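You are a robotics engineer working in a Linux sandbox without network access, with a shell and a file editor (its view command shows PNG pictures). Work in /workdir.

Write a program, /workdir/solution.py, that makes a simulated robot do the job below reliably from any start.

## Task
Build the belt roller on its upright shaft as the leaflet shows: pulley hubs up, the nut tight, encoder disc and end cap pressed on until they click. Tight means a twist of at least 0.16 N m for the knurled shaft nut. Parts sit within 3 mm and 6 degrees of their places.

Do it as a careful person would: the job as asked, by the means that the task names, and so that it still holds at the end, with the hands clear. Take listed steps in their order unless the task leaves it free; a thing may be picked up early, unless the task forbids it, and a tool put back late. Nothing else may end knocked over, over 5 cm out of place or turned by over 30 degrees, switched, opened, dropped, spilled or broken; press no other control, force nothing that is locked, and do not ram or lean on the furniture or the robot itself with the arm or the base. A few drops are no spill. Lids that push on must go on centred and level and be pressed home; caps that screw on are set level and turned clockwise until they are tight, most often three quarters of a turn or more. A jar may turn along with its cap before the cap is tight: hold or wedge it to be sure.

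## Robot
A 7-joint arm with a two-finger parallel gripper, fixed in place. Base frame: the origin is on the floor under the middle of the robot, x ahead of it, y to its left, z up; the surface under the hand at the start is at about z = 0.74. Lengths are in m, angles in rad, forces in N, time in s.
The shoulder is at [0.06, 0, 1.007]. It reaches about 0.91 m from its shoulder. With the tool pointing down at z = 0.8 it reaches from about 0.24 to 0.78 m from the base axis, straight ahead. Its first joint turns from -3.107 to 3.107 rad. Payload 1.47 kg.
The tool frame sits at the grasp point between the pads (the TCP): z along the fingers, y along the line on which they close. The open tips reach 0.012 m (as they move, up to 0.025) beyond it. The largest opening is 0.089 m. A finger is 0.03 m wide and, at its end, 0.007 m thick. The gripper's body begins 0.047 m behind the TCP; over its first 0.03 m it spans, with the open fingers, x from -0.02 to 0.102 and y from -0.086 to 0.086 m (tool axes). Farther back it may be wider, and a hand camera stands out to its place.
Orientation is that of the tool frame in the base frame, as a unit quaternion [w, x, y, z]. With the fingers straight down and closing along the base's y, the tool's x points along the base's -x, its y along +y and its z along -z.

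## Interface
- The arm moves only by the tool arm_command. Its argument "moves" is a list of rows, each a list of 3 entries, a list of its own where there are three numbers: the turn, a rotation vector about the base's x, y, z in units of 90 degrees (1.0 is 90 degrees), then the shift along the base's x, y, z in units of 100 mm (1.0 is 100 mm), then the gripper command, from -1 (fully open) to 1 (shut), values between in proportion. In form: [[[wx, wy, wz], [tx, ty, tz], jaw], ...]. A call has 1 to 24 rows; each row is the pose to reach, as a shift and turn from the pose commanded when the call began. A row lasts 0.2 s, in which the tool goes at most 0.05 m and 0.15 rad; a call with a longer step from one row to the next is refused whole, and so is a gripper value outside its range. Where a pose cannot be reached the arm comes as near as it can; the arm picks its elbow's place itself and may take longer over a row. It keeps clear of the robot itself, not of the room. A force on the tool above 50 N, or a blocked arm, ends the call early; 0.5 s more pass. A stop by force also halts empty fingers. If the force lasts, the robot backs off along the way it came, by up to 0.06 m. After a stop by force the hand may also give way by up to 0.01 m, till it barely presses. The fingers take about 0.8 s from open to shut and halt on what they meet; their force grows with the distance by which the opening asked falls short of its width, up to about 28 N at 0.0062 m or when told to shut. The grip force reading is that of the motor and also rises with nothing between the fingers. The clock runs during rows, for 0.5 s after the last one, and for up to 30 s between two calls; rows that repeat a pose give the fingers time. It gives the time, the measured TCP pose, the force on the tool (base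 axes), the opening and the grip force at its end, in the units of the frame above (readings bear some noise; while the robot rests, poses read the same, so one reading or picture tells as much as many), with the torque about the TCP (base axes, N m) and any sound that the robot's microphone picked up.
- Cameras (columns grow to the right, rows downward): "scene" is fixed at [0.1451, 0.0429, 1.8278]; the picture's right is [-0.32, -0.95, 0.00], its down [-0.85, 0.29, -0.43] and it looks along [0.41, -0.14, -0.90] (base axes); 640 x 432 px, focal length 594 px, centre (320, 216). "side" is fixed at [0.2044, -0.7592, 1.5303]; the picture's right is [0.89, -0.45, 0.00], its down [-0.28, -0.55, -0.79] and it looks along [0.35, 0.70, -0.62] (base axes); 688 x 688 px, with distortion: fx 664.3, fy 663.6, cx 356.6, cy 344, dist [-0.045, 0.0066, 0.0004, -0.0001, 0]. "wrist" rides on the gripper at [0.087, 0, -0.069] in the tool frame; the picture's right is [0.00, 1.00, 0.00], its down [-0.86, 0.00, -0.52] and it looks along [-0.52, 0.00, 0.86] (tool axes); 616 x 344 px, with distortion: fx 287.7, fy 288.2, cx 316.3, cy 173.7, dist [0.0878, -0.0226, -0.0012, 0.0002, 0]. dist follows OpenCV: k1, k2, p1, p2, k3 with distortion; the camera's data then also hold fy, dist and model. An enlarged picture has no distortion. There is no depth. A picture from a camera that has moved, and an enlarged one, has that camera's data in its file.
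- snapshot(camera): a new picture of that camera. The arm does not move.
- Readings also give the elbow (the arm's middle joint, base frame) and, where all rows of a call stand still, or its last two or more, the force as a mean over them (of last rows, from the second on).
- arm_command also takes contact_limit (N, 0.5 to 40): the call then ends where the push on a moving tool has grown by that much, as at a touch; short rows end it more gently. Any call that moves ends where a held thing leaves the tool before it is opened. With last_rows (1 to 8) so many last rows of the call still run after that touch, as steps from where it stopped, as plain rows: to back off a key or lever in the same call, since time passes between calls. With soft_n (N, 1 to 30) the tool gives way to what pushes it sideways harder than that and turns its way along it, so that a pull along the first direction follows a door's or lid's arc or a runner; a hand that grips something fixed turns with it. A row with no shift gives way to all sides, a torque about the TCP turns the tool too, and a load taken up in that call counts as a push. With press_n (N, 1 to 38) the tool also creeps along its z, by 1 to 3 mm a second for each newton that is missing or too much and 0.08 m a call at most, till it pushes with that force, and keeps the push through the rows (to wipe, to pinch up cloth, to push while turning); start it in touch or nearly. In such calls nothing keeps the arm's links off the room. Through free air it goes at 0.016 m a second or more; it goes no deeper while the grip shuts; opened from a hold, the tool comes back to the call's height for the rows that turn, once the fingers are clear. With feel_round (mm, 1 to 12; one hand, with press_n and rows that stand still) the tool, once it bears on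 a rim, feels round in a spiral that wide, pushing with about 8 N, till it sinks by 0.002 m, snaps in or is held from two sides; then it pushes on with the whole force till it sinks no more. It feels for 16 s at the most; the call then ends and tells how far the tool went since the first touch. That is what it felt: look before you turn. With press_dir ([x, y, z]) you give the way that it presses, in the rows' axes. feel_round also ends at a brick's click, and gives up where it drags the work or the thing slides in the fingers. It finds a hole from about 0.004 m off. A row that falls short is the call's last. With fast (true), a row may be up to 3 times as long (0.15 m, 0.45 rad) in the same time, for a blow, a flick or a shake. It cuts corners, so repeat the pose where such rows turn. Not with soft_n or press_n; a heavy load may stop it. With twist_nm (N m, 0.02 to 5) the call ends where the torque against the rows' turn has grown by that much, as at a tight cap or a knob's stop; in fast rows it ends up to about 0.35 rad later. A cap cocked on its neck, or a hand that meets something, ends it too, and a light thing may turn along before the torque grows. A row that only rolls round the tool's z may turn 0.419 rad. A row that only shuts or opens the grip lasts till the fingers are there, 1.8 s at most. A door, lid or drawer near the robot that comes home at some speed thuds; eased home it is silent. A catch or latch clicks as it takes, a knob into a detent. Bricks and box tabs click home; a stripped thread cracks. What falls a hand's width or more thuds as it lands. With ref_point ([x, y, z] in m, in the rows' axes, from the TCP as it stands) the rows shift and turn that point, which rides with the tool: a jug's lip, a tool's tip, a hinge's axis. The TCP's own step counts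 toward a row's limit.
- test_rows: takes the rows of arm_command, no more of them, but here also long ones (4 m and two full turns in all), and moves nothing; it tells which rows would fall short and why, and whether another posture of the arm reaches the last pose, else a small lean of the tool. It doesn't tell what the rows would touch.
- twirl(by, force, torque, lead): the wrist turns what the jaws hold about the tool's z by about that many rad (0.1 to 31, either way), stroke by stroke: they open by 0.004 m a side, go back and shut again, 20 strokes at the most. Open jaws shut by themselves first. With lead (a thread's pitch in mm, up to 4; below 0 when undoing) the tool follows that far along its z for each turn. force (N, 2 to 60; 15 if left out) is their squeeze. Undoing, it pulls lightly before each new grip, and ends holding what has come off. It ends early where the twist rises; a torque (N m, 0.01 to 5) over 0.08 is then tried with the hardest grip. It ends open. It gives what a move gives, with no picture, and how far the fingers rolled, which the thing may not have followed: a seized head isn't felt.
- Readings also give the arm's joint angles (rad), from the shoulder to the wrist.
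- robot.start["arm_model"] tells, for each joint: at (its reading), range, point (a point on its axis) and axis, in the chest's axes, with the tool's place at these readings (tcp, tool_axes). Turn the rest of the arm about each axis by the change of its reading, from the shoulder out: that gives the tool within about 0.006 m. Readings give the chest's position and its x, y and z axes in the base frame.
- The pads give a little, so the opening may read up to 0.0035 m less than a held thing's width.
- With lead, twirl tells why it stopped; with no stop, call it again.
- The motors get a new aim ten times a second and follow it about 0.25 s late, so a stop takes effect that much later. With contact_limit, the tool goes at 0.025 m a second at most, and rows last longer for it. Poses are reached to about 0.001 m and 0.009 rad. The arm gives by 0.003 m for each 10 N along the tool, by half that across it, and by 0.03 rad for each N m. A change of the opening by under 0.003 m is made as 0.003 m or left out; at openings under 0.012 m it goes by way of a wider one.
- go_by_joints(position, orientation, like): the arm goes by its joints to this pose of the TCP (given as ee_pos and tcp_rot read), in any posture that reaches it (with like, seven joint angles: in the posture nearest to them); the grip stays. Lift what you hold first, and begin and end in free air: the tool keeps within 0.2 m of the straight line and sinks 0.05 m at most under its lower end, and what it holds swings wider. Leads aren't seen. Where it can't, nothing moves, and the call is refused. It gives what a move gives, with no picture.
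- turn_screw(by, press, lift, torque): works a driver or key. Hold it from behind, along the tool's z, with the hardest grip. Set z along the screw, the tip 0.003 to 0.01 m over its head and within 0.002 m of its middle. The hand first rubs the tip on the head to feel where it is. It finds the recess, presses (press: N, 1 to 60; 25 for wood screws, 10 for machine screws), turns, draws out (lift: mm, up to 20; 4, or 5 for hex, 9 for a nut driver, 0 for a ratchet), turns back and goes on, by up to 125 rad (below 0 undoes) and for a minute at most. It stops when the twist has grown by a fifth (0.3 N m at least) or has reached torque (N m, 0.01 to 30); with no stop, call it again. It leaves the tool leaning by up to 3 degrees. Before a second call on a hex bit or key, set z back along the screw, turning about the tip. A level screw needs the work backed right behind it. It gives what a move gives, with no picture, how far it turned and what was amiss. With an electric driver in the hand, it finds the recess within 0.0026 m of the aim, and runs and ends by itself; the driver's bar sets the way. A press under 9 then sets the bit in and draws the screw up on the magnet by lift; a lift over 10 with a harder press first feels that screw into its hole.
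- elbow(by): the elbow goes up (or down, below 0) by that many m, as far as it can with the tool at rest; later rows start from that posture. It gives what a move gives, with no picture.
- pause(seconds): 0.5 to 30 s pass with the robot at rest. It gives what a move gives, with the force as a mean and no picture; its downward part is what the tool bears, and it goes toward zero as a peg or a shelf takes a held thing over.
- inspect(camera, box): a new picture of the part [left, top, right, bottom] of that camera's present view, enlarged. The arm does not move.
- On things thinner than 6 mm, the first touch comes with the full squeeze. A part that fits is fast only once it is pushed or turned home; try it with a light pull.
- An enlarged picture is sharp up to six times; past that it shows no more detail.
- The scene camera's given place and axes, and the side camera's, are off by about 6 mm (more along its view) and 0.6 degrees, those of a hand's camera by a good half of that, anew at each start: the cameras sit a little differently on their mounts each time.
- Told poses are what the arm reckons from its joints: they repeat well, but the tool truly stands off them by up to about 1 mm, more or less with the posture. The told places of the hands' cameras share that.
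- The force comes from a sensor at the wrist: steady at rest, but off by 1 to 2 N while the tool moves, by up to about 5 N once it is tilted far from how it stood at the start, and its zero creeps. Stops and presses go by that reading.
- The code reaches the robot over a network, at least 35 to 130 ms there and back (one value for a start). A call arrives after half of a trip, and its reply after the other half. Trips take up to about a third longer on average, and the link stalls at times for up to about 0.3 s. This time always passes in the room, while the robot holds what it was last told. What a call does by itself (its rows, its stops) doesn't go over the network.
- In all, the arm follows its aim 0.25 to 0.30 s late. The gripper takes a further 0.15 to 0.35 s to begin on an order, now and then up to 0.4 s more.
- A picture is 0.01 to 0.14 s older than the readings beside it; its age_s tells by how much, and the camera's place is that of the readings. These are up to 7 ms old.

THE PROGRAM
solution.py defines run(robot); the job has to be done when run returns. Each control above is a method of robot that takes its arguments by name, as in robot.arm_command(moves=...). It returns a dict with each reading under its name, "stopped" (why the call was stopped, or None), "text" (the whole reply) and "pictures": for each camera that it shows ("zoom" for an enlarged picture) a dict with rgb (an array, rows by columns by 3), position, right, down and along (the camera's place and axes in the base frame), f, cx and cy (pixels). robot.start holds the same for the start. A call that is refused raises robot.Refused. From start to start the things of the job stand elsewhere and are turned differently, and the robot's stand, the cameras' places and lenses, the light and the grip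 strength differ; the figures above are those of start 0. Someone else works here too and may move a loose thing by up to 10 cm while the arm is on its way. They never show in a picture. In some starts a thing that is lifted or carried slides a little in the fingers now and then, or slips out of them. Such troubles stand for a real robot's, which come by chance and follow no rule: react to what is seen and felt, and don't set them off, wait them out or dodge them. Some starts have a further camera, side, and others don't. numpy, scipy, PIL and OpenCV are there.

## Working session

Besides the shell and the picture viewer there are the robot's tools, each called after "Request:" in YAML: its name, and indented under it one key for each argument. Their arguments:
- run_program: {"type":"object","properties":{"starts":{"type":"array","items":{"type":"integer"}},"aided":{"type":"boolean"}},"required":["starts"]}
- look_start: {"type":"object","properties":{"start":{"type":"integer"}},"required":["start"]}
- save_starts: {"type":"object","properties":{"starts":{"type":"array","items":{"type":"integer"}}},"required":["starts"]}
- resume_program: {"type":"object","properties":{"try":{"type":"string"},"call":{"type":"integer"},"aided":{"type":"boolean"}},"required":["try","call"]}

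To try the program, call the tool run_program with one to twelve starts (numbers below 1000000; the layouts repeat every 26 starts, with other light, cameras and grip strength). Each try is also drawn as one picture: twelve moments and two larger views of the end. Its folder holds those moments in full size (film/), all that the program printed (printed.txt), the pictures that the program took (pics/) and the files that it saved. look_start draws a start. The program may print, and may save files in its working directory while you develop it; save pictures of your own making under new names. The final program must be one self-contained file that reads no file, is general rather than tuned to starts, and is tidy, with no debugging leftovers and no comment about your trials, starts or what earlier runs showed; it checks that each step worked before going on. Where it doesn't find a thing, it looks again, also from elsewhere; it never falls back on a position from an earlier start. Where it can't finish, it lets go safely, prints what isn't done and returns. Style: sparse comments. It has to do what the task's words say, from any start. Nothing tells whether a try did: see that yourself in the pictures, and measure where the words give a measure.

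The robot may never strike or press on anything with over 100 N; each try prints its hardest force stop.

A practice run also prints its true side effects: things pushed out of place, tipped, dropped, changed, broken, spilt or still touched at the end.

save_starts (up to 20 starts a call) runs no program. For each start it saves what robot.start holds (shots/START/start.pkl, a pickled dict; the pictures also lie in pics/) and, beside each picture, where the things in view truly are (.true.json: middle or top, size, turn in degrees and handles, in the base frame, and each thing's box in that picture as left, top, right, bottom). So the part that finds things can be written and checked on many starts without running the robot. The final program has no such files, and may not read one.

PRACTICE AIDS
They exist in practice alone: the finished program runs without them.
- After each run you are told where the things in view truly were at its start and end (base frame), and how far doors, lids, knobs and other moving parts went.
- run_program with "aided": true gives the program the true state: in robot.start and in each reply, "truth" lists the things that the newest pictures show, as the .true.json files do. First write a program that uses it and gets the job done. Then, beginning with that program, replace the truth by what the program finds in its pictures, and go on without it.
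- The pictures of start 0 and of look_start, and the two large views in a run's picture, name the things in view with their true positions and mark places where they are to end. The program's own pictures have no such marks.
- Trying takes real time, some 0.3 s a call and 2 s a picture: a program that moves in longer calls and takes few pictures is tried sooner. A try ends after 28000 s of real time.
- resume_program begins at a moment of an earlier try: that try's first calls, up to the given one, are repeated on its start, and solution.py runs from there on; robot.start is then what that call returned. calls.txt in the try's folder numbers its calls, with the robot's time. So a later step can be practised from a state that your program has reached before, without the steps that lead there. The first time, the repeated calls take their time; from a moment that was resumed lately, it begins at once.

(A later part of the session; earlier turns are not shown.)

```bash
cd /workdir && cat src/e_bench.py src/f_plan.py
```

```text
MAP_CORNER = np.array([0.1, -0.8])
MAP_SIZE = (1000, 1600)
WALL_SLOPES = np.where(np.abs(np.arange(MAP_SIZE[1]) * MM + MAP_CORNER[1]) < 0.5, 1.9, 1000)  # The leaflet leans back.
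BIN_DEPTH = 0.09


def cells(points):
    """Row and column in a map of the bench, a millimetre each."""
    return np.clip(np.round((points[..., :2] - MAP_CORNER) / MM), 0, np.array(MAP_SIZE) - 1).astype(np.int32)


def map_points(window, height):
    rows, columns = np.mgrid[window]
    return np.dstack([MAP_CORNER[0] + rows * MM, MAP_CORNER[1] + columns * MM, np.full(rows.shape, height)])


def paint(image, points, margin, value):
    hull = cv2.convexHull(cells(points)[:, ::-1].copy())
    cv2.fillConvexPoly(image, hull, value)
    cv2.polylines(image, [np.vstack([hull, hull[:1]])], True, value, max(2 * round(margin / MM), 1))
    return image


def peaks(response, least, apart):
    """Cells of the highest responses, strongest first."""
    response = response.copy()
    while response.max() > least:
        row, column = np.unravel_index(response.argmax(), response.shape)
        yield np.array([row, column])
        cv2.circle(response, (int(column), int(row)), apart, 0, -1)


def ring_response(field, radius):
    rows, columns = np.mgrid[-24:25, -24:25]
    weight = np.exp(-(np.hypot(rows, columns) - radius) ** 2)
    angle = 2 * np.arctan2(rows, columns)
    return sum(cv2.filter2D(field[..., k], -1, (wave * weight / weight.sum()).astype(np.float32))
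               for k, wave in enumerate((np.cos(angle), np.sin(angle))))


class Bench:
    """What is known of the bench and of the things on it."""

    def __init__(self):
        self.level = 0.74
        self.plate = self.tip = self.mat = self.room = self.to_wall = self.back = None
        self.boards, self.parts, self.stack = [], [], []

    def seat(self):
        return self.level + SHAFT_SEAT + sum(kind.height for kind in self.stack)

    def rest_for(self, kind):
        """The height at which the next part comes to rest, before it is screwed or pressed home."""
        return self.tip[2] - HANGS[kind] if kind in HANGS else self.seat()

    def free_spot(self, without=None):
        points = map_points(np.s_[280:480:5, 0:1600:5], self.level)
        room = np.minimum(self.room[280:480:5, ::5], self.to_wall[280:480:5, ::5] - 0.1)
        for part in self.parts:
            if part is not without:
                room = np.minimum(room, np.linalg.norm(points - part.p, axis=-1) - part.kind.radius)
        worth = np.minimum(room, 0.06) - 0.05 * np.linalg.norm(points - [0.5, self.tip[1], self.level], axis=-1)
        return points[np.unravel_index(worth.argmax(), worth.shape)]

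    def shaft_solids(self):
        top = self.level + SHAFT_SEAT
        yield from ((self.tip[2], 0.004), (self.tip[2] - 0.023, 0.006), (top, 0.01))
        for kind in self.stack:
            yield from ((top + kind.height / 2 + high, radius) for radius, _, high in kind.bands)
            top += kind.height

    def solids(self, without=None):
        """Outlines, each with a radius to add all round. They count as solid down to the bench."""
        for fixture in [self.plate] + self.boards:
            yield from ((fixture.placed(outline), radius) for outline, radius in fixture.kind.solids)
        yield from ((np.r_[self.tip[:2], top][None], radius) for top, radius in self.shaft_solids())
        yield from ((part.placed(part.kind.shape.rings[0]), 0.0) for part in self.parts if part is not without)

    def heights(self, margin, without=None):
        image = np.full(MAP_SIZE, self.level, np.float32)
        for points, radius in sorted(self.solids(without), key=lambda solid: solid[0][:, 2].max()):
            paint(image, points, radius + margin, points[:, 2].max())
        walled = self.to_wall <= margin
        image = np.maximum(image, self.level + walled * (0.005 + np.cumsum(walled, 0) * WALL_SLOPES * MM))
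        if margin > 0.0055:
            image[cells(np.array([self.back - BIN_DEPTH - margin, 0]))[0]:] = self.level + 1
        return image

    def from_above(self, view, height):
        """The view laid onto the map: its window there, the picture and which cells it shows."""
        rows, columns = view.rgb.shape[:2]
        reach = cells(np.array([view.on_plane((u, v), height) for u in (0, columns) for v in (0, rows)]))
        window = tuple(slice(low, high + 1) for low, high in zip(reach.min(0), reach.max(0)))
        points = map_points(window, height)
        return window, sample(view.rgb, view.project(points)), view.shows(points, 2)

    def is_bare(self, rgb):
        return np.linalg.norm(tint(rgb) - self.mat, axis=-1) < 0.11

    def find_fixtures(self, views):
        self.mat = np.median([tint(view.rgb)[::4, ::4] for view in views], axis=(0, 1, 2))
        bare = np.zeros(MAP_SIZE, bool)
        for view in views:
            window, rgb, shown = self.from_above(view, self.level + 0.004)
            bare[window] |= shown & self.is_bare(rgb)
        self.boards = list(self.find_slabs(~bare, BOARDS, views))
        self.plate = self.plate or next(self.find_slabs(~bare, [PLATE], views), None)
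        if self.plate is None:
            raise Trouble("the shaft's base is not in sight")
        if self.tip is None:
            self.tip = self.plate.p + UP * SHAFT_LENGTH
        wall = (~bare).astype(np.uint8)
        first = cells(np.array([0.36, 0]))[0]
        for fixture in [self.plate] + self.boards:
            paint(wall, fixture.placed(fixture.kind.solids[0][0]), 0.008, 0)
        wall[:first] = cv2.morphologyEx(wall, cv2.MORPH_OPEN, np.ones((51, 51)))[first + 26]
        wall = cv2.morphologyEx(wall, cv2.MORPH_OPEN, np.ones((51, 51)))
        self.room = cv2.distanceTransform(bare.astype(np.uint8), cv2.DIST_L2, 5) * MM
        self.to_wall = cv2.distanceTransform(1 - wall, cv2.DIST_L2, 5) * MM
        self.back = MAP_CORNER[0] + MM * np.flatnonzero((wall == 0).sum(1) > 250).max()

    def find_slabs(self, covered, kinds, views):
        step, half = 4, kinds[0].half
        coarse = covered[::step, ::step].astype(np.float32)
        offsets = np.dstack(np.mgrid[-36:37, -36:37]) * step * MM
        yaws, responses = np.radians(np.arange(-90, 90, 3)), []
        for yaw in yaws:
            out = (np.abs(offsets @ turn(UP * yaw)[:2, :2]) - half).max(-1)
            body, rim, round_it = out < 0, np.abs(out + 0.006) < 0.006, np.abs(out - 0.008) < 0.006
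            kernel = (body / body.sum() + rim / rim.sum()) / 2 - round_it / round_it.sum()
            responses.append(cv2.filter2D(coarse, -1, kernel.astype(np.float32)))
        best, turned = np.max(responses, axis=0), np.argmax(responses, axis=0)
        freedom = leeway(0.006 * np.eye(3)[:2], [0.04 * UP])
        for cell in itertools.islice(peaks(best, 0.73, 30), len(kinds)):
            p = np.r_[MAP_CORNER + cell * step * MM, self.level]
            yield max((Thing(kind, *fit(kind.shape, p, turn(UP * (yaws[turned[tuple(cell)]] + flip)), views,
                                        freedom, [5, 3, 2, 1, 1, 0])) for kind in kinds for flip in (0, np.pi)),
                      key=lambda thing: thing.score + 0.03 * thing.rot[0, 0])

    def colours(self, rgb, view):
        red, blue = np.moveaxis(tint(rgb) - self.mat - [0.23, 0.09], -1, 0)
        return {"red": (red > 0.22) & (blue > -0.25), "blue": blue > 0.3, "yellow": blue < -0.33,
                "dark": rgb[..., 1] < 0.8 * np.median(view.rgb[::4, ::4, 1])}

    def behind_shaft(self, eye, points):
        """Which points the shaft, or what is on it, hides from the eye."""
        hidden = np.zeros(points.shape[:-1], bool)
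        rays = (eye - points)[..., :2] / (eye - points)[..., 2:]
        aside = self.tip[:2] - points[..., :2]
        nearest = np.sum(aside * rays, -1) / (np.sum(rays * rays, -1) + 1e-9)
        for top, radius in self.shaft_solids():
            rise = np.clip(nearest, 0, top - points[..., 2])
            hidden |= np.linalg.norm(aside - rays * rise[..., None], axis=-1) < radius + 0.002
        return hidden

    def spots(self, view):
        """Places in a view where a part may be, with the colour seen there."""
        window, rgb, shown = self.from_above(view, self.level + 0.011)
        points = map_points(window, self.level + 0.011)
        fixed, label, studs = (np.zeros(MAP_SIZE, np.uint8) for _ in range(3))
        for fixture in [self.plate] + self.boards:
            paint(fixed, fixture.placed(fixture.kind.solids[0][0]), 0.004, 1)
            for outline, radius in fixture.kind.solids[1:]:
                paint(studs, fixture.placed(outline), radius, 1)
        for board in self.boards:
            paint(label, board.placed(board.kind.label), 0.002, 1)
        usable = shown & (self.to_wall[window] > 0.012) & (studs[window] == 0) & ~self.behind_shaft(view.origin, points)
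        masks = self.colours(rgb, view)
        masks["yellow"] &= label[window] == 0
        masks["dark"] &= ~self.is_bare(rgb)
        masks["plain"] = ~self.is_bare(rgb) & (fixed[window] == 0) | masks["dark"]
        responses = [(colour, cv2.GaussianBlur((mask & usable).astype(np.float32), (0, 0), 9), 0.08)
                     for colour, mask in masks.items()]
        field = edge_field(rgb)
        responses += [(colour, (ring_response(field, outer) + ring_response(field, inner)) * usable, 0.5)
                      for colour, outer, inner in (("plain", 17, 10.5), ("dark", 9.5, 6.5), ("red", 12, 8.8))]
        for colour, response, least in responses:
            highest = response == cv2.dilate(response, np.ones((9, 9)))
            for row, column in itertools.islice(peaks(response * highest, least, 12), 30):
                if view.shows(points[row, column], 12) and 0.33 < points[row, column, 0] < 0.93:
                    yield colour, points[row, column]

    def views_of(self, point, views):
        """The two nearest views of a point that are well apart."""
        clear = [view for view in views if view.shows(point, 0.012 * view.scale(point))
                 and not self.behind_shaft(view.origin, point)]
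        clear.sort(key=lambda view: -view.scale(point))
        return clear[:1] + [view for view in clear if np.linalg.norm(view.origin - clear[0].origin) > 0.1][:1]

    def has_its_colour(self, part, views):
        kind, shares = part.kind, dict.fromkeys(("red", "blue", "yellow", "dark"), 0.0)
        offsets = np.dstack(np.mgrid[-14:15, -14:15]) / 14 * kind.radius
        for view in views:
            eye = view.origin - part.p
            behind = offsets @ view.pose()[1][:2] - 0.015 * unit(eye)
            inside = ~kind.shape.unhidden(behind.reshape(-1, 3) @ part.rot, eye @ part.rot)
            for colour, mask in self.colours(sample(view.rgb, view.project(part.p + behind)), view).items():
                shares[colour] += mask.ravel()[inside].mean() / len(views)
        foreign = max(shares[colour] for colour in ("red", "blue", "yellow") if colour != kind.colour)
        return foreign < 0.25 and shares.get(kind.colour, 1) > (0.06 if kind is BEARING else 0.35)

    def at_rest(self, part, views):
        """Sets a fitted part down on what is under it. An unlikely pose loses some of its score."""
        flat = abs(part.axis[2]) > np.cos(0.12)
        rested = Thing(part.kind, part.p, frame_on(UP * np.sign(part.axis[2])) if flat else part.rot, part.score)
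        gap = rested.lowest()[2] - self.support(part.p if flat else rested.lowest())
        if abs(gap) < 0.003 + 0.002 / (views[0].scale(part.p) * MM):
            ray = sum(unit(part.p - view.origin) for view in views)
            rested.p = part.p - ray * gap / ray[2]
        else:
            rested.score -= 0.08 if gap > -0.007 else 0.3
        rested.score -= 0.03 * (not flat) + 0.03 * (part.axis[2] < 0.5 and not part.kind.two_faced)
        return rested

    def recognise(self, kind, spot, views, reach, poses=None):
        """The best fitting pose of a part near a spot, out of the first so many that it may have."""
        guesses = []
        for guess in itertools.islice(poses_of(kind, spot, self.support(spot)), poses):
            places, scores = zip(*(seek(kind.shape, guess.p, guess.rot, view, reach) for view in views))
            guesses.append((sum(scores), places, guess.rot))
        found = []
        for _, places, rot in guesses[:1] + sorted(guesses[1:], key=lambda guess: -guess[0])[:4]:
            fits = [refit(Thing(kind, p, rot), view, 0.0015, 0.1 if found else 0.01) for p, view in zip(places, views)]
            found.append(self.at_rest(triangulated(fits, views), views))
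        return max(found, key=lambda part: part.score)

    def find_parts(self, views):
        """Takes in the parts that are plain to see. Gives those that need a closer look, the likeliest first."""
        spots, found, doubts, self.parts = [], [], [], []
        fixed = self.heights(0)
        for colour, point in itertools.chain(*map(self.spots, views)):
            if not any(colour == other and np.linalg.norm(point - near) < 0.008 for other, near in spots):
                spots.append((colour, point))
        for poses in (1, None):
            sure = [part for part in found if part.score > 0.43 and part.kind not in (SHORT, CAP)]
            for (colour, point), kind in itertools.product(spots, dict.fromkeys(self.wanted())):
                near = self.views_of(point, views)
                explained = any(np.linalg.norm(point - part.p) < part.kind.radius + 0.004 for part in sure)
                if near and kind.colour == colour and not explained:
                    part = self.recognise(kind, point, near, 0.01, poses)
                    points = part.placed(kind.shape.rings[0])
                    sunk = np.mean(fixed[tuple(cells(points).T)] > points[:, 2] + 0.004)
                    if part.score > 0.18 and sunk < 0.1 and self.has_its_colour(part, near):
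                        found.append(part)
        for part in sorted(found, key=lambda part: (0.15 - part.score) * part.kind.radius ** 0.5):
            if part.score > 0.34 and self.is_new(part):
                self.parts.append(part)
            elif not any(other.kind is part.kind and np.linalg.norm(other.p - part.p) < 0.01 for other in doubts):
                doubts.append(part)
        needed = self.parts_of(self.wanted()[0])
        self.parts = [part for part in self.parts if part not in needed]
        return needed + doubts

    def wanted(self):
        return ORDER[len(self.stack):]

    def is_new(self, part):
        clash = any(np.linalg.norm((part.p - other.p)[:2]) < max(part.kind.radius, other.kind.radius) + 0.002
                    for other in self.parts)
        return not clash and len(self.parts_of(part.kind)) < self.wanted().count(part.kind)

    def parts_of(self, kind):
        return [part for part in self.parts if part.kind is kind]

    def support(self, point):
        for fixture in [self.plate] + self.boards:
            if np.all(np.abs((point - fixture.p) @ fixture.rot)[:2] < fixture.kind.half):
                return self.level + fixture.kind.top
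        return self.level


JAW_GAP = 0.0045
PAD_HALF = 0.0155
QUIET_FALL = 0.07
LEANS = np.radians([-165, -150, -135, -125, -105, -90, -75, -55, -35, -20, -10, 0, 10, 20, 30, 38, 45, 53, 60, 75,
                    90, 105, 125, 135, 150, 165, 180])


def box(xs, ys, zs, spacing):
    """Points on the faces of a box given in mm."""
    steps = [np.linspace(a, b, int(np.ceil(abs(b - a) / spacing)) + 1) for a, b in (xs, ys, zs)]
    grid = np.stack(np.meshgrid(*steps, indexing="ij"), -1)
    inner = np.zeros(grid.shape[:3], bool)
    inner[1:-1, 1:-1, 1:-1] = True
    return grid[~inner] * MM


def mirrored(points):
    return np.vstack([points, points * [1, -1, 1]])


BODY = np.vstack([
    box((-20, 28), (-52, 52), (-72, -47), 9), box((-37, 37), (-52, 52), (-150, -80), 11),
    box((-56, -37), (-16, 16), (-120, -83), 9), box((-10, 10), (-62, -42), (-172, -155), 10),
    box((-12.5, 12.5), (-12.5, 12.5), (-12.5, 12.5), 7) @ turn([0, -0.545, 0]).T + [0.093, 0, -0.083],
    box((0, 58), (-5, 5), (-5, 5), 8) @ turn([0, -0.6, 0]).T + [0.037, 0, -0.123]])
FLANGE = np.outer(np.arange(-0.29, -0.15, 0.02), UP)


def finger(narrow, wide):
    """One finger's pad, back and knuckle, over the range of openings."""
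    tip, inner, outer = max(tip_reach(narrow), tip_reach(wide)) / MM, narrow / MM / 2, wide / MM / 2
    knuckle = [box((-14, 14), (outer + 10 + out, outer + 10 + out), (tip - 44 - 0.7 * out,) * 2, 7)
               for out in range(0, 40, 7)]
    return (box((-15.5, 15.5), (inner, outer + 7), (tip - 40, tip), 6.3),
            box((-9, 9), (outer + 7, outer + 13), (tip - 50, tip - 9), 7), np.vstack(knuckle))


def hand(narrow, wide):
    """The hand as groups of points, each with the room it needs beside and below it."""
    pad, back, knuckle = finger(narrow, wide)
    return [(mirrored(np.vstack([pad, back])), 0.002, 0.0007),
            (np.vstack([mirrored(knuckle), BODY]), 0.006, 0.006), (FLANGE, 0.05, 0.045)]


@dataclass
class Grip:
    p: np.ndarray
    rot: np.ndarray
    width: float
    held: Thing
    direct: bool
    cost: float


def pad_places(lean, kind, band):
    """Where a part's middle may lie between the pads, with its axis at this lean, and what each place costs."""
    radius, low, high = band
    tip, up = tip_reach(2 * radius), np.array([np.sin(lean), -np.cos(lean)])
    middles = np.dstack(np.meshgrid(np.arange(-13, 14) * 0.0015, tip + np.arange(-20, 8) * 0.0007)).reshape(-1, 2)
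    touch = middles[:, None] + np.linspace(low - high, high - low, 41)[:, None] / 2 * up
    overlap = (high - low) * np.min([np.mean((np.abs(touch[..., 0] + dx) < PAD_HALF) & (touch[..., 1] + dz < tip), 1)
                                     for dx, dz in ((0.001, 0), (-0.001, 0), (0, 0.0005))], axis=0)
    places = middles - up * (low + high) / 2
    keep = overlap > min(0.003, 0.8 * (high - low))
    if radius < kind.radius:
        pad_corners = np.array([[x, z] for x in (-PAD_HALF, PAD_HALF) for z in (tip, tip - 0.04)])
        keep &= (pad_corners @ up).min() - places @ up > low + 0.0006
    costs = 700 * np.maximum(0.0065 - overlap, 0) + 10 * np.abs(middles[:, 0]) + 40 * (tip - middles[:, 1])
    order = np.flatnonzero(keep)[np.argsort(costs[keep])]
    return np.insert(places[order], 1, 0, axis=1), costs[order]


class Planner:
    """Plans against a height map of the bench, so that whatever is clear stays clear on the way straight up."""

    def __init__(self, bench, model, without=None):
        self.bench, self.model, self.without = bench, model, without
        self.maps = {}

    def heights(self, points, margin):
        if margin not in self.maps:
            self.maps[margin] = self.bench.heights(margin, self.without)
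        at = cells(points)
        return self.maps[margin][at[..., 0], at[..., 1]]

    def lift(self, groups, p, rot, extra=0.0):
        """How far the tool has to rise from each of these poses to be clear."""
        needs = []
        for points, margin, headroom in groups:
            points = p[..., None, :] + points @ np.swapaxes(rot, -1, -2)
            needs.append((self.heights(points, margin + extra) + headroom - points[..., 2]).max(-1))
        return np.max(needs, axis=0)

    def posture(self, p, rot, seed=None):
        """Joint angles that reach the pose with wrist and forearm clear, or None."""
        q = self.model.solve(p, rot, seed)
        if q is None:
            return None
        _, _, joints, axes = self.model.forward(q)
        links = np.vstack([np.linspace(joints[5], joints[3], 10) + side * axes[5] for side in (-0.05, 0, 0.05)])
        return q if np.all(self.heights(links, 0.05) + 0.045 < links[:, 2]) else None

    def crossing(self, start, goal, groups):
        """Poses for going up, across and down from one pose to another."""
        spin = turn_between(start[1], goal[1])
        travel = np.linalg.norm((goal[0] - start[0])[:2]) + 0.15 * np.linalg.norm(spin)
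        shares = np.linspace(0, 1, int(travel / 0.008) + 2)
        places, rots = start[0] + np.outer(shares, goal[0] - start[0]), turn(np.outer(shares, spin)) @ start[1]
        lifts = self.lift(groups, places, rots)
        between = np.minimum(shares, 1 - shares) * travel > 0.03
        if between.any():
            lifts[between] = self.lift(groups, places[between], rots[between], 0.008)
        lowest = self.lift([(groups[0][0], 0.002, 0.0)], places * [0, 0, 1] + [0.3, 0, 0], rots)
        height = np.max(places[:, 2] + np.maximum(lifts + 0.012, lowest + 0.04))
        return [(np.r_[p[:2], max(p[2], height)], rot) for p, rot in (start, goal)] + [goal]

    def can_follow(self, start, poses):
        q = self.model.solve(*start)
        for (a, a_rot), (b, b_rot) in zip([start] + poses, poses):
            spin = turn_between(a_rot, b_rot)
            count = int(np.ceil(np.linalg.norm(b - a) / 0.04 + np.linalg.norm(spin) / 0.25))
            for share in np.arange(1, count + 1) / max(count, 1):
                before, q = q, self.posture(a + share * (b - a), turn(share * spin) @ a_rot, q)
                if q is None or before is not None and np.abs(q - before).max() > 0.9:
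                    return False
        return True

    def route(self, start, goal, groups, carrying):
        """Poses that lead to the goal. What is carried is kept low."""
        level, tip = self.bench.level, self.bench.tip
        direct = self.crossing(start, goal, groups)
        if not (carrying and direct[0][0][2] > level + 0.12) and self.can_follow(start, direct):
            return direct
        spots = [goal[0] + radius * heading(a) for radius in (0.07, 0.12) for a in np.arange(12) * np.pi / 6]
        spots += [np.array([x, tip[1] + y, 0]) for x in (0.42, 0.53) for y in (-0.3, -0.15, 0, 0.15, 0.3)]
        spots += [start[0] + 0.08 * heading(a) for a in np.arange(6) * np.pi / 3]

        def through(*vias):
            stops = [start, *vias, goal]
            return [pose for a, b in zip(stops, stops[1:]) for pose in self.crossing(a, b, groups)[:2]] + [goal]

        def fingers_down(p):
            return tool_axes(self.model.azimuth(p))

        options = [direct, through(*((p, fingers_down(p)) for p, _ in (start, goal)))]
        for spot in spots:
            via = np.r_[spot[:2], level if carrying else min(start[0][2], goal[0][2])]
            options += [through((via, rot)) for rot in (goal[1], start[1], fingers_down(spot))]

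        def cost(poses):
            places = np.array([start[0]] + [p for p, _ in poses])
            steps, above = np.diff(places, axis=0), (places[1:, 2] + places[:-1, 2]) / 2 - level
            spins = sum(np.linalg.norm(turn_between(a[1], b[1])) * (1 + 8 * carrying * (b[0][2] - level))
                        for a, b in zip([start] + poses, poses))
            return np.linalg.norm(steps, axis=1) @ (1 + 20 * carrying * above) + 0.08 * spins

        for poses in sorted(options, key=cost):
            if self.can_follow(start, poses):
                return poses
        raise Trouble("no way leads there")

    def threadings(self, held, width):
        """Ways to bring a held part down the shaft, best first: cost, tool rotation, the part's lowest height."""
        tip, half = self.bench.tip, held.kind.height / 2
        seat = np.r_[tip[:2], self.bench.rest_for(held.kind) + half]
        upright = frame_on(held.axis).T
        ahead = self.model.azimuth(tip) - np.arctan2(*upright[1::-1, 1]) - np.pi / 2
        yaws = np.radians(np.arange(-150, 151, 15))
        rots = turn(np.outer(ahead + yaws, UP)) @ upright
        lifts = np.maximum(self.lift(hand(width, width + 2 * JAW_GAP), seat - rots @ held.p, rots), 0)
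        lean = np.arccos(-held.axis[2])
        costs = (np.where(lifts > QUIET_FALL, 9 + 50 * (lifts - QUIET_FALL), 0) + 5 * lifts + 1.2 * lean ** 2
                 + 0.4 * np.abs(np.abs(yaws) - min(2 * lean, 1.0)) + 2 * (held.axis[0] < -0.2))
        for k in np.argsort(costs):
            low = seat + UP * lifts[k]
            if lifts[k] < 0.003 or low[2] + half < tip[2] - 0.03:
                q = self.posture(tip + UP * (half + 0.025) - rots[k] @ held.p, rots[k])
                if q is not None and self.posture(low - rots[k] @ held.p, rots[k], q) is not None:
                    yield costs[k], rots[k], low[2]

    def settings(self, held, width):
        """Ways to set a held part down on free bench, upright or else on its side: cost, TCP, tool rotation."""
        spot, groups = self.bench.free_spot(self.without), hand(width, width + 2 * JAW_GAP)
        upright = frame_on(held.axis).T
        for cost, base in [(0, upright)] + [(6, turn(upright[:, 1] * a) @ upright) for a in (-np.pi / 2, np.pi / 2)]:
            ahead = self.model.azimuth(spot) - np.arctan2(*base[1::-1, 1]) - np.pi / 2
            for yaw in np.radians([0, 45, -45, 90, -90, 135, -135]):
                rot = turn(UP * (ahead + yaw)) @ base
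                p = spot - rot @ held.p * [1, 1, 0] - UP * (held.placed(held.kind.shape.rings[0]) @ rot[2]).min()
                lift = max(self.lift(groups, p, rot), 0)
                if lift < 0.002 and self.posture(p, rot) is not None:
                    yield cost, p + UP * lift, rot

    def grips(self, part, to_shaft=True):
        """Grips on a part, best first. A direct one goes on to the shaft, any other to the bench first."""
        kind, queue, count = part.kind, [], itertools.count()
        places = functools.cache(lambda lean, band: pad_places(lean, kind, kind.bands[band]))

        def held_at(place, lean):
            return Thing(kind, place, turn([0, np.pi - lean, 0]))

        @functools.cache
        def onward(lean, band, index):
            held, width = held_at(places(lean, band)[0][index], lean), 2 * kind.bands[band][0]
            ways = [(cost, True) for cost, *_ in itertools.islice(self.threadings(held, width), int(to_shaft))]
            if not ways or ways[0][0] > 7:
                ways += [(cost + 7, False) for cost, *_ in itertools.islice(self.settings(held, width), 1)]
            return min(ways, default=(np.inf, False))

        for axis in [part.axis, -part.axis][:1 + kind.two_faced]:
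            level = unit(np.cross(UP, axis)) if abs(axis[2]) < 0.999 else unit(np.cross(heading(0), axis))
            for around, lean in itertools.product(np.radians(np.arange(0, 360, 15)), LEANS):
                y = turn(axis * around) @ level
                z = turn(y * lean) @ -axis
                rot = np.c_[np.cross(y, z), y, z]
                if z[2] < -0.45 and abs(y[2]) < 0.65:
                    aside = np.angle(np.exp(1j * (np.arctan2(y[1], y[0]) + np.pi / 2 - self.model.azimuth(part.p))))
                    cost = 0.25 * aside ** 2 + 2 * abs(y[2]) + 0.5 * (1 + z[2])
                    for band in range(len(kind.bands)):
                        if len(places(lean, band)[1]):
                            least = places(lean, band)[1][0] + 2 * (len(kind.bands) - 1 - band)
                            queue.append((cost + least + onward(lean, band, 0)[0], next(count), (rot, lean, band)))
        heapq.heapify(queue)
        while queue and queue[0][0] < np.inf:
            cost, _, entry = heapq.heappop(queue)
            if isinstance(entry, Grip):
                yield entry
                continue
            rot, lean, band = entry
            (offsets, costs), width = places(lean, band), 2 * kind.bands[band][0]
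            groups, spots = hand(width, width + 2 * JAW_GAP), part.p - offsets @ rot.T
            clear = np.flatnonzero(self.lift(groups[:1], spots, rot) <= 0)
            clear = np.r_[clear[:12], clear[12::4]]
            clear = clear[self.lift(groups[1:], spots[clear], rot) <= 0][:12] if len(clear) else clear
            if len(clear):
                cramped = self.lift(groups, spots[clear], rot, 0.003) > 0
                k = clear[np.argmin(costs[clear] + 1.5 * cramped)]
                q = self.posture(spots[k], rot)
                raised = spots[k] + 0.05 * UP + 0.003 * heading(self.model.azimuth(part.p))
                if q is not None and self.posture(raised, rot, q) is not None:
                    further, direct = onward(lean, band, k)
                    cost += np.min(costs[clear] + 1.5 * cramped) - costs[0] + further - onward(lean, band, 0)[0]
                    grip = Grip(spots[k], rot, width, held_at(offsets[k], lean), direct, cost)
                    heapq.heappush(queue, (cost, next(count), grip))
```

```bash
cd /workdir && cat src/g_scout.py src/h_job.py src/z_run.py
```

```text
READY = np.array([0.43, 0.0, 1.08]), tool_axes(0, np.radians(15))
SURVEY_BOX = np.array([0.174, 0, 0.852, 0.65])
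ROUND_THE_SHAFT = [(-135, 0, 0, 0), (-90, 0, -0.01, -0.09), (-70, 35, -0.06, 0.07), (-20, 0, -0.02, 0.09),
                   (0, 35, -0.1, 0), (20, 0, -0.02, -0.09), (70, 35, -0.06, -0.07), (90, 0, -0.01, 0.09),
                   (135, 0, 0, 0)]


class Scout:
    """Moves the hand about and keeps the picture of the bench up to date."""

    def __init__(self, robot):
        self.arm, self.bench = Arm(robot), Bench()
        self.camera = Camera(self.arm)
        self.chance = np.random.default_rng(0)

    def planner(self, without=None):
        return Planner(self.bench, self.arm.model, without)

    def step(self, p, rot=None, **options):
        stop = self.arm.move(p, rot, dwell=1, **options)
        if stop or np.linalg.norm(self.arm.p - p) > 0.008:
            raise Trouble(stop or "the arm fell short")

    def travel(self, p, rot, load=None):
        arm = self.arm
        groups = hand(arm.opening, arm.opening)
        if load:
            groups.append((load.placed(load.kind.shape.rings[0]), 0.003, 0.0))
        for pose in self.planner().route((arm.p, arm.rot), (p, rot), groups, bool(load)):
            if np.linalg.norm(pose[0] - arm.p) > 0.0004 or np.linalg.norm(turn_between(arm.rot, pose[1])) > 0.005:
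                self.step(*pose)
                if 0.8 < abs(arm.q[2]) < 2.3:
                    arm.call("elbow", by=0.15)

    def go(self, p, rot):
        """Moves the empty hand, by way of the ready pose if the shoulder has swung round."""
        if abs(self.arm.q[2]) > 1.5:
            self.get_ready()
        self.travel(p, rot)

    def get_ready(self):
        """Goes to the pose above the bench's near edge, with the elbow straight up."""
        if self.bench.to_wall is not None:
            try:
                self.travel(*READY)
            except Trouble:
                self.arm.move(np.r_[self.arm.p[:2], READY[0][2]])
        stop = self.arm.swing(self.arm.model.solve(*READY))
        if stop:
            raise Trouble(stop)

    def sweep(self, shifted):
        self.get_ready()
        self.arm.jaws(FULL_OPENING)
        shift = shifted * self.chance.uniform([-0.06, -0.06, -0.01], [-0.02, 0.06, 0.01])
        box, views = SURVEY_BOX * np.tile(self.camera.lens["rgb"].shape[1::-1], 2), []
        for row, (x, lean) in enumerate(((0.72, 31), (0.6, 22), (0.43, 15))):
            for y in (0.36, 0.12, -0.12, -0.36)[::(-1) ** row]:
                self.step(np.array([x, y, 1.04]) + shift, tool_axes(0, np.radians(lean)))
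                views.append(self.camera.window(box))
        return views

    def survey(self, views=()):
        bench = self.bench
        for attempt in range(3):
            if attempt or not views:
                views = [*self.sweep(True), *views[:12]]
            bench.find_fixtures(views)
            for part in itertools.islice(filter(bench.is_new, bench.find_parts(views)), 12):
                with contextlib.suppress(Trouble):
                    self.study(part)
                    bench.parts += [part] * bench.is_new(part)
            if len(bench.parts) == len(bench.wanted()):
                return

    def feel_level(self):
        arm, spot = self.arm, self.bench.free_spot()
        arm.jaws(0.028)
        self.go(spot + UP * (tip_reach(arm.opening) + 0.025), tool_axes(arm.model.azimuth(spot)))
        if not arm.rows(-0.05 * UP, step=0.002, contact_limit=3):
            raise Trouble("the bench was not felt")
        rise = arm.p[2] - tip_reach(arm.opening) - self.bench.level
        self.step(arm.p + 0.04 * UP)
        if abs(rise) > 0.006:
            raise Trouble("the fingers met something other than the bench")
        self.bench.level += rise
        for fixture in [self.bench.plate] + self.bench.boards:
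            fixture.p[2] = self.bench.level
        self.bench.tip[2] = self.bench.level + SHAFT_LENGTH

    def calibrate(self):
        """Finds the camera's error on its mount, and the shaft, from pictures taken all round it."""
        arm, bench, camera = self.arm, self.bench, self.camera
        arm.jaws(FULL_OPENING)
        planner, pairs = self.planner(), []
        for yaw, lean, ahead, aside in ROUND_THE_SHAFT:
            yaw = arm.model.azimuth(bench.tip) + np.radians(yaw)
            rot = tool_axes(yaw, np.radians(lean))
            for back in (0, 0.02, 0.04):
                p = bench.tip + turn(UP * yaw) @ [ahead, aside, 0.06] - back * heading(0)
                if planner.lift(hand(arm.opening, arm.opening), p, rot) < 0 and planner.posture(p, rot) is not None:
                    self.go(p, rot)
                    pairs.append((camera.look(bench.plate.p, 0.075), camera.look(bench.tip, 0.02)))
                    break
        self.adjust(pairs)

    def adjust(self, pairs):
        bench, camera = self.bench, self.camera
        marks = np.vstack([PLATE.solids[0][0], [0, 0, 0.028]])

        def placed(x):
            return Thing(PLATE, np.r_[x[6:8], bench.level], turn(UP * x[8]))

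        def misses(x):
            seen = [(view, placed(x).placed(marks), pixels, 0.6) for view, pixels in plates]
            seen += [(view, x[9:], pixels, 1) for view, pixels in tips]
            gaps = [weight * (view.project(at, x[:6]) - pixels).ravel() / view.scale(np.atleast_2d(at)[0])
                    for view, at, pixels, weight in seen]
            upright = x[9:] - placed(x).p - UP * SHAFT_LENGTH
            return np.concatenate(gaps + [0.5 * upright, 0.03 * x[:3], 0.02 * x[3:6]]) / MM

        x = np.r_[camera.error, bench.plate.p[:2], np.arctan2(*bench.plate.rot[1::-1, 0]), bench.tip]
        for reach in (0.012, 0.004, 0.002):
            plates, tips = [], []
            for far, near in pairs:
                p = seek(PLATE.shape, bench.plate.p, bench.plate.rot, far, reach)[0]
                plate = Thing(PLATE, *fit(PLATE.studs, p, bench.plate.rot, [far],
                                          leeway(0.002 * np.eye(3), [0.02 * UP]), [2, 1, 1, 0, 0]))
                if plate.score > 0.25:
                    plates.append((far, far.project(plate.placed(marks))))
                tip, score = self.tip_in(near, reach)
                if score > 0.25:
                    tips.append((near, near.project(tip)))
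            x = least_squares(misses, x, loss="cauchy", f_scale=0.5, x_scale=MM).x
            camera.error, bench.plate, bench.tip = x[:6], placed(x), x[9:]
        if min(len(plates), len(tips)) < 4 or np.median(np.abs(misses(x))) > 0.6:
            raise Trouble("the pictures of the shaft do not agree")

    def tip_in(self, view, reach):
        p = seek(SHAFT_TIP, self.bench.tip, np.eye(3), view, reach)[0]
        return fit(SHAFT_TIP, p, np.eye(3), [view], leeway(MM * view.pose()[1][:2]), [3, 2, 1, 0, 0])[::2]

    def viewpoints(self, part, hidden=0.1):
        """Tool poses from which the camera has a clear view of a part, and the direction of that view."""
        camera, planner = self.camera, self.planner()
        groups, rim = hand(FULL_OPENING, FULL_OPENING), part.placed(part.kind.shape.rings[0])
        for distance, yaw, lean, side in itertools.product((0.24, 0.31, 0.38), (0, 45, -45, 90, -90), (15, 0, 31, 45),
                                                           (0.35, -0.35)):
            rot = tool_axes(self.arm.model.azimuth(part.p) + np.radians(yaw), np.radians(lean))
            ray = rot @ (unit(np.array([side, -0.2, 1])) @ camera.axes)
            eye = part.p - distance * ray
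            p = eye - rot @ camera.place
            if (planner.lift(groups, p, rot, 0.01) < -0.02 and self.bench.behind_shaft(eye, rim).mean() <= hidden
                    and planner.posture(p, rot) is not None):
                yield p, rot, ray

    def close_views(self, part, hidden=0.1):
        """Enlarged pictures of a part, from well apart."""
        rays = []
        for p, rot, ray in self.viewpoints(part, hidden):
            if all(degrees_between(ray, other) > 22 for other in rays):
                self.go(p, rot)
                if self.arm.width < FULL_OPENING:
                    self.arm.jaws(FULL_OPENING)
                rays.append(ray)
                yield self.camera.look(part.p, 0.03)

    def study(self, part):
        """The part's pose as seen from close by."""
        views = list(itertools.islice(self.close_views(part), 2))
        if len(views) < 2:
            raise Trouble(f"there is no clear view of the {part.kind.name}")
        found = self.bench.recognise(part.kind, part.p, views, 0.008)
        if found.score < 0.26 or not self.bench.has_its_colour(found, views):
            raise Trouble(f"the {part.kind.name} is not where it was seen")
        part.p, part.rot, part.score = found.p, found.rot, found.score

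    def sight(self, part, reach, view):
        """Where a part that should lie just so shows in a view."""
        guess = Thing(part.kind, seek(part.kind.shape, part.p, part.rot, view, reach)[0], part.rot)
        return refit(guess, view, 0.001, 0.02)


NUT_TWIST = 0.22


class Job(Scout):
    def __init__(self, robot):
        super().__init__(robot)
        self.held, self.grip = None, None
        self.tried_grips = []

    def prepare(self):
        self.bench = Bench()
        views = self.sweep(False)
        self.bench.find_fixtures(views)
        self.feel_level()
        self.calibrate()
        self.survey(views)

    def has_part(self):
        return self.held is not None and self.arm.opening > self.grip.width - 0.005

    def best_grip(self, part, to_shaft):
        """The best grip that is unlike those already tried at this place."""
        for grip in self.planner(part).grips(part, to_shaft):
            if not any(np.linalg.norm(part.p - p) < 0.005 and np.linalg.norm(turn_between(rot, grip.rot)) < 0.4
                       for p, rot in self.tried_grips):
                return grip
        return None

    def will_be_trapped(self, part):
        """Whether the growing stack would keep the fingers from a part."""
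        future = copy.copy(self.bench)
        future.stack = ORDER[:len(ORDER) - 1 - ORDER[::-1].index(part.kind)]
        return (np.linalg.norm((part.p - future.tip)[:2]) < 0.07
                and next(Planner(future, self.arm.model, part).grips(part, False), None) is None)

    def candidates(self, kind):
        """Parts to take, best first, and whether each goes to the shaft or only out of the way."""
        bench = self.bench
        yield from [(part, part.kind is kind) for part in bench.parts if self.will_be_trapped(part)]
        parts = sorted(bench.parts_of(kind), key=lambda part: getattr(self.best_grip(part, True), "cost", np.inf))
        yield from [(part, True) for part in parts]
        for part in parts:
            others = sorted(bench.parts, key=lambda other: np.linalg.norm(other.p - part.p))[1:]
            yield from [(other, False) for other in others if np.linalg.norm(other.p - part.p) < 0.07]

    def choose(self, kind):
        for part, to_shaft in self.candidates(kind):
            self.study(part)
            grip = self.best_grip(part, to_shaft)
            if grip:
                return part, grip
        raise Trouble(f"no {kind.name} is in sight that the fingers can get at")

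    def pick(self, part, grip):
        arm, self.grip = self.arm, grip
        self.tried_grips.append((part.p, grip.rot))
        arm.jaws(grip.width + 2 * JAW_GAP)
        self.go(grip.p + 0.045 * UP, grip.rot)
        view = self.camera.look(part.p, part.kind.radius + 0.008)
        p, seen = grip.p, self.sight(part, 0.004, view)
        if self.bench.behind_shaft(view.origin, part.placed(part.kind.shape.rings[0])).mean() < 0.3:
            if seen.score < 0.2:
                raise Trouble(f"the {part.kind.name} has moved")
            p = p + view.on_plane(view.project(seen.p), part.p[2]) - part.p
        self.step(p + 0.03 * UP, grip.rot)
        arm.settle(p + 0.03 * UP)
        if arm.move(p, grip.rot, step=0.004, contact_limit=4):
            if arm.p[2] > p[2] + 0.002:
                raise Trouble("the fingers met something on the way down")
            arm.rows(0.0006 * UP)
        held = Thing(part.kind, grip.held.p + arm.rot.T @ (p - arm.p) * [1, 0, 1], grip.held.rot)
        arm.jaws(0)
        if not -0.004 < arm.opening - grip.width < 0.002:
            self.let_go()
            raise Trouble(f"the fingers did not shut on the {part.kind.name} as planned")
        self.held = held
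        self.bench.parts.remove(part)
        self.step(arm.p + 0.035 * UP, step=0.012)
        self.look_in_hand()
        self.tried_grips.pop()

    def look_in_hand(self):
        """Finds how the held part has slid and tilted. A small change of distance is beyond one picture."""
        arm, held, kind = self.arm, self.held, self.held.kind
        p, rot, hinge = arm.p + arm.rot @ held.p, arm.rot @ held.rot, arm.rot[:, 1]
        view = self.camera.look(p, kind.radius + 0.009)
        ray = unit(p - view.origin)
        across = np.cross(hinge, ray)
        coarse = leeway([0.002 * across, 0.0005 * hinge], [0.08 * hinge])
        fine = leeway([0.001 * across, 0.0005 * hinge, 0.001 * ray], [0.04 * hinge])
        guesses = []
        for angle in (0, 0.2, -0.2, 0.4, -0.4, 0.65, -0.65):
            tilted = turn(hinge * angle) @ rot
            shift = seek(kind.shape, p, tilted, view, 0.007)[0] - p
            rough = fit(kind.shape, p + shift - ray * (shift @ ray), tilted, [view], coarse, [6, 4, 2])[:2]
            guesses.append(Thing(kind, *fit(kind.shape, *rough, [view], fine, [3, 2, 1, 1, 0, 0])))
            guesses[-1].score -= 0.05 * abs(angle)
        seen = max(guesses, key=lambda guess: guess.score)
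        if seen.score < 0.12 or not self.has_part():
            raise Trouble(f"the {kind.name} is not seen in the hand")
        sag = (seen.p - p) @ across * across[2] / (across[2] ** 2 + 0.1)
        seen.p -= ray * np.clip((seen.p - p - sag * UP) @ ray, -0.001, 0.001)
        self.held = Thing(kind, arm.rot.T @ (seen.p - arm.p), arm.rot.T @ seen.rot, seen.score)

    def let_go(self):
        self.arm.jaws(max(self.arm.opening, self.grip.width) + 2 * JAW_GAP)
        self.held = None

    def set_down(self):
        arm, held, planner = self.arm, self.held, self.planner()
        spot = self.bench.free_spot()
        as_it_is = 0, spot + UP * 0.04, tool_axes(arm.model.azimuth(spot))
        _, p, rot = next(planner.settings(held, self.grip.width), as_it_is)
        self.travel(p + 0.025 * UP, rot, held)
        arm.rows(-0.05 * UP, step=0.003, contact_limit=3)
        self.bench.parts.append(Thing(held.kind, arm.p + arm.rot @ held.p, arm.rot @ held.rot))
        self.let_go()
        self.step(arm.p + 0.045 * UP, step=0.015)

    def hover(self):
        """Brings the held part over the shaft, upright. Gives the lowest height that its middle may go to."""
        for _ in range(3):
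            held = self.held
            _, rot, low = next(self.planner().threadings(held, self.grip.width), (0, None, None))
            if rot is None:
                break
            above = self.bench.tip + UP * (held.kind.height / 2 + 0.012)
            if np.linalg.norm(self.arm.p + self.arm.rot @ held.p - above) < 0.02:
                self.step(above - rot @ held.p, rot)
            else:
                self.travel(above - rot @ held.p, rot, held)
            self.look_in_hand()
            if np.linalg.norm(self.held.p - held.p) < 0.0015 and degrees_between(self.held.axis, held.axis) < 3:
                rot = frame_on(rot @ self.held.axis).T @ rot
                self.step(above - 0.007 * UP - rot @ self.held.p, rot)
                self.arm.settle(above - 0.007 * UP, self.held.p)
                return low
        raise Trouble(f"the {self.held.kind.name} does not sit well in the hand")

    def thread(self):
        arm, tip = self.arm, self.bench.tip
        low = self.hover()
        kind, point = self.held.kind, self.held.p
        if low < self.bench.rest_for(kind) + kind.height / 2 + 0.001:
            low -= 0.002
        arm.call("pause", seconds=0.5)
        top, zero, line, touched = arm.p[2], arm.force, tip.copy(), False
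        for _ in range(60):
            at, push = arm.p + arm.rot @ point, arm.force - zero
            seated = at[2] < low + 0.001 or at[2] < low + 0.0045 and (touched or push[2] > 1.5)
            if seated or push[2] > 12 or not self.has_part():
                break
            if np.linalg.norm(push[:2]) > 1.2:
                aside, line = np.clip(push * 0.00012, -0.0008, 0.0008), (line + at) / 2
            else:
                aside = 0.6 * (line - at) * (push[2] < 1.5)
            if touched or push[2] > 1.5:
                touched = arm.rows(np.r_[aside[:2], -0.0015], dwell=3)
            else:
                if np.linalg.norm(aside[:2]) > 0.0003:
                    arm.rows(np.r_[aside[:2], 0], dwell=1)
                touched = arm.rows(-UP * min(at[2] - low, 0.024), step=0.004, dwell=2, contact_limit=5)
        depth = tip[2] - (arm.p + arm.rot @ point)[2] + kind.height / 2
        if self.has_part() and depth < HANGS.get(kind, 0.03) - 0.003:
            self.step(np.r_[arm.p[:2], top + 0.007], step=0.01)
            raise Trouble(f"the {kind.name} did not go onto the shaft")
        self.let_go()
        self.step(np.r_[arm.p[:2], top + 0.01], step=0.02)

    def is_on_shaft(self, kind, bottom):
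        """Whether a part is seen on the shaft at this height."""
        part = Thing(kind, np.r_[self.bench.tip[:2], bottom + kind.height / 2], np.eye(3))
        for view in itertools.islice(self.close_views(part, 1), 2):
            seen = self.sight(part, 0.002, view)
            ray = seen.p - view.origin
            share = (part.p - view.origin)[:2] @ ray[:2] / (ray[:2] @ ray[:2])
            rise = view.origin[2] + share * ray[2] - part.p[2]
            if seen.score > 0.25 and abs(rise) < 0.004 and self.bench.has_its_colour(seen, [view]):
                return True
        return False

    def straddle(self, width, tips):
        """Lowers the fingers round the shaft till their tips are at this height."""
        arm, tip = self.arm, self.bench.tip
        arm.jaws(width)
        above = np.r_[tip[:2], max(tip[2], tips) + tip_reach(width) + 0.012]
        self.go(above, tool_axes(arm.model.azimuth(tip)))
        arm.settle(above)
        self.step(np.r_[tip[:2], tips + tip_reach(width)], step=0.004, contact_limit=5)

    def withdraw(self, width):
        self.arm.jaws(width)
        self.step(np.r_[self.arm.p[:2], self.bench.tip[2] + 0.05], step=0.015)

    def tighten(self):
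        arm, seat = self.arm, self.bench.seat()
        self.straddle(0.042, seat + 0.0075)
        start = arm.p
        for _ in range(6):
            if arm.call("twirl", by=31, force=15, torque=NUT_TWIST, lead=1.75):
                break
            arm.width = 0.042
            self.step(start)
        arm.jaws(0)
        before = arm.rot
        stop = arm.rows((0, 0, 0), -0.3 * UP, twist_nm=NUT_TWIST)
        tight = stop and np.linalg.norm(turn_between(before, arm.rot)) < 0.2
        self.withdraw(0.042)
        if not tight:
            raise Trouble("the nut is not tight")
        if not self.is_on_shaft(NUT, seat):
            self.straddle(0.042, seat + 0.0075)
            arm.call("twirl", by=-8, force=30, lead=-1.75)
            self.withdraw(0.042)
            raise Trouble("the nut jammed before it reached the bearing")

    def has_clicked(self):
        return any("snap" in sound for sound in self.arm.sounds)

    def press_home(self):
        """Presses harder and harder till the part clicks."""
        arm, zero = self.arm, self.arm.force[2]
        for force in (12, 22, 30, 38):
            if not self.has_clicked():
                arm.rows((0, 0, 0), dwell=8, press_n=force, soft_n=1)
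        for _ in range(12):
            if self.has_clicked() or arm.force[2] - zero > 46 or arm.rows(-0.001 * UP, dwell=3):
                break
        arm.rows((0, 0, 0), dwell=8, press_n=1, soft_n=1)

    def press_disc(self):
        self.straddle(0.025, self.bench.rest_for(DISC) + 0.0045)
        self.arm.jaws(0)
        self.press_home()
        self.withdraw(0.025)
        if not self.has_clicked():
            raise Trouble("the encoder disc did not click")

    def press_cap(self):
        self.straddle(0, self.bench.rest_for(CAP) + CAP.height + 0.002)
        self.press_home()
        self.arm.rows(0.03 * UP, step=0.015)
        if not self.has_clicked():
            raise Trouble("the end cap did not click")

    def free_hand(self):
        try:
            if self.has_part():
                self.set_down()
        except Trouble:
            if self.has_part():
                self.arm.rows(-0.3 * UP, step=0.004, contact_limit=3)
                self.let_go()
        self.held = None

    def persist(self, action, *arguments):
        for _ in range(2):
            try:
                return action(*arguments)
            except Trouble as trouble:
                print("Trying again:", trouble)
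                self.get_ready()
        return action(*arguments)

    def add(self, kind):
        for _ in range(10):
            try:
                self.pick(*self.choose(kind))
                if not self.grip.direct:
                    self.set_down()
                    continue
                self.thread()
            except Trouble as trouble:
                print("Trying again:", trouble)
                self.free_hand()
            at_shaft = np.linalg.norm((self.arm.p - self.bench.tip)[:2]) < 0.05
            if at_shaft and self.persist(self.is_on_shaft, kind, self.bench.rest_for(kind)):
                return
            self.persist(self.survey)
        raise Trouble(f"the {kind.name} is not on the shaft")

    def build(self):
        self.persist(self.prepare)
        finishes = {NUT: self.tighten, DISC: self.press_disc, CAP: self.press_cap}
        for kind in ORDER:
            self.arm.sounds.clear()
            self.add(kind)
            if kind in finishes:
                self.persist(finishes[kind])
            self.bench.stack.append(kind)


def run(robot):
    job = Job(robot)
    try:
        job.build()
    except Exception as error:
        print(f"Stopped: {error}.")
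        print("Not done:", ", ".join(kind.name for kind in job.bench.wanted()))
    else:
        print("The belt roller is built: the nut is tight, and the encoder disc and the end cap have clicked.")
    for step in (job.free_hand, job.get_ready):
        with contextlib.suppress(Trouble):
            step()
```

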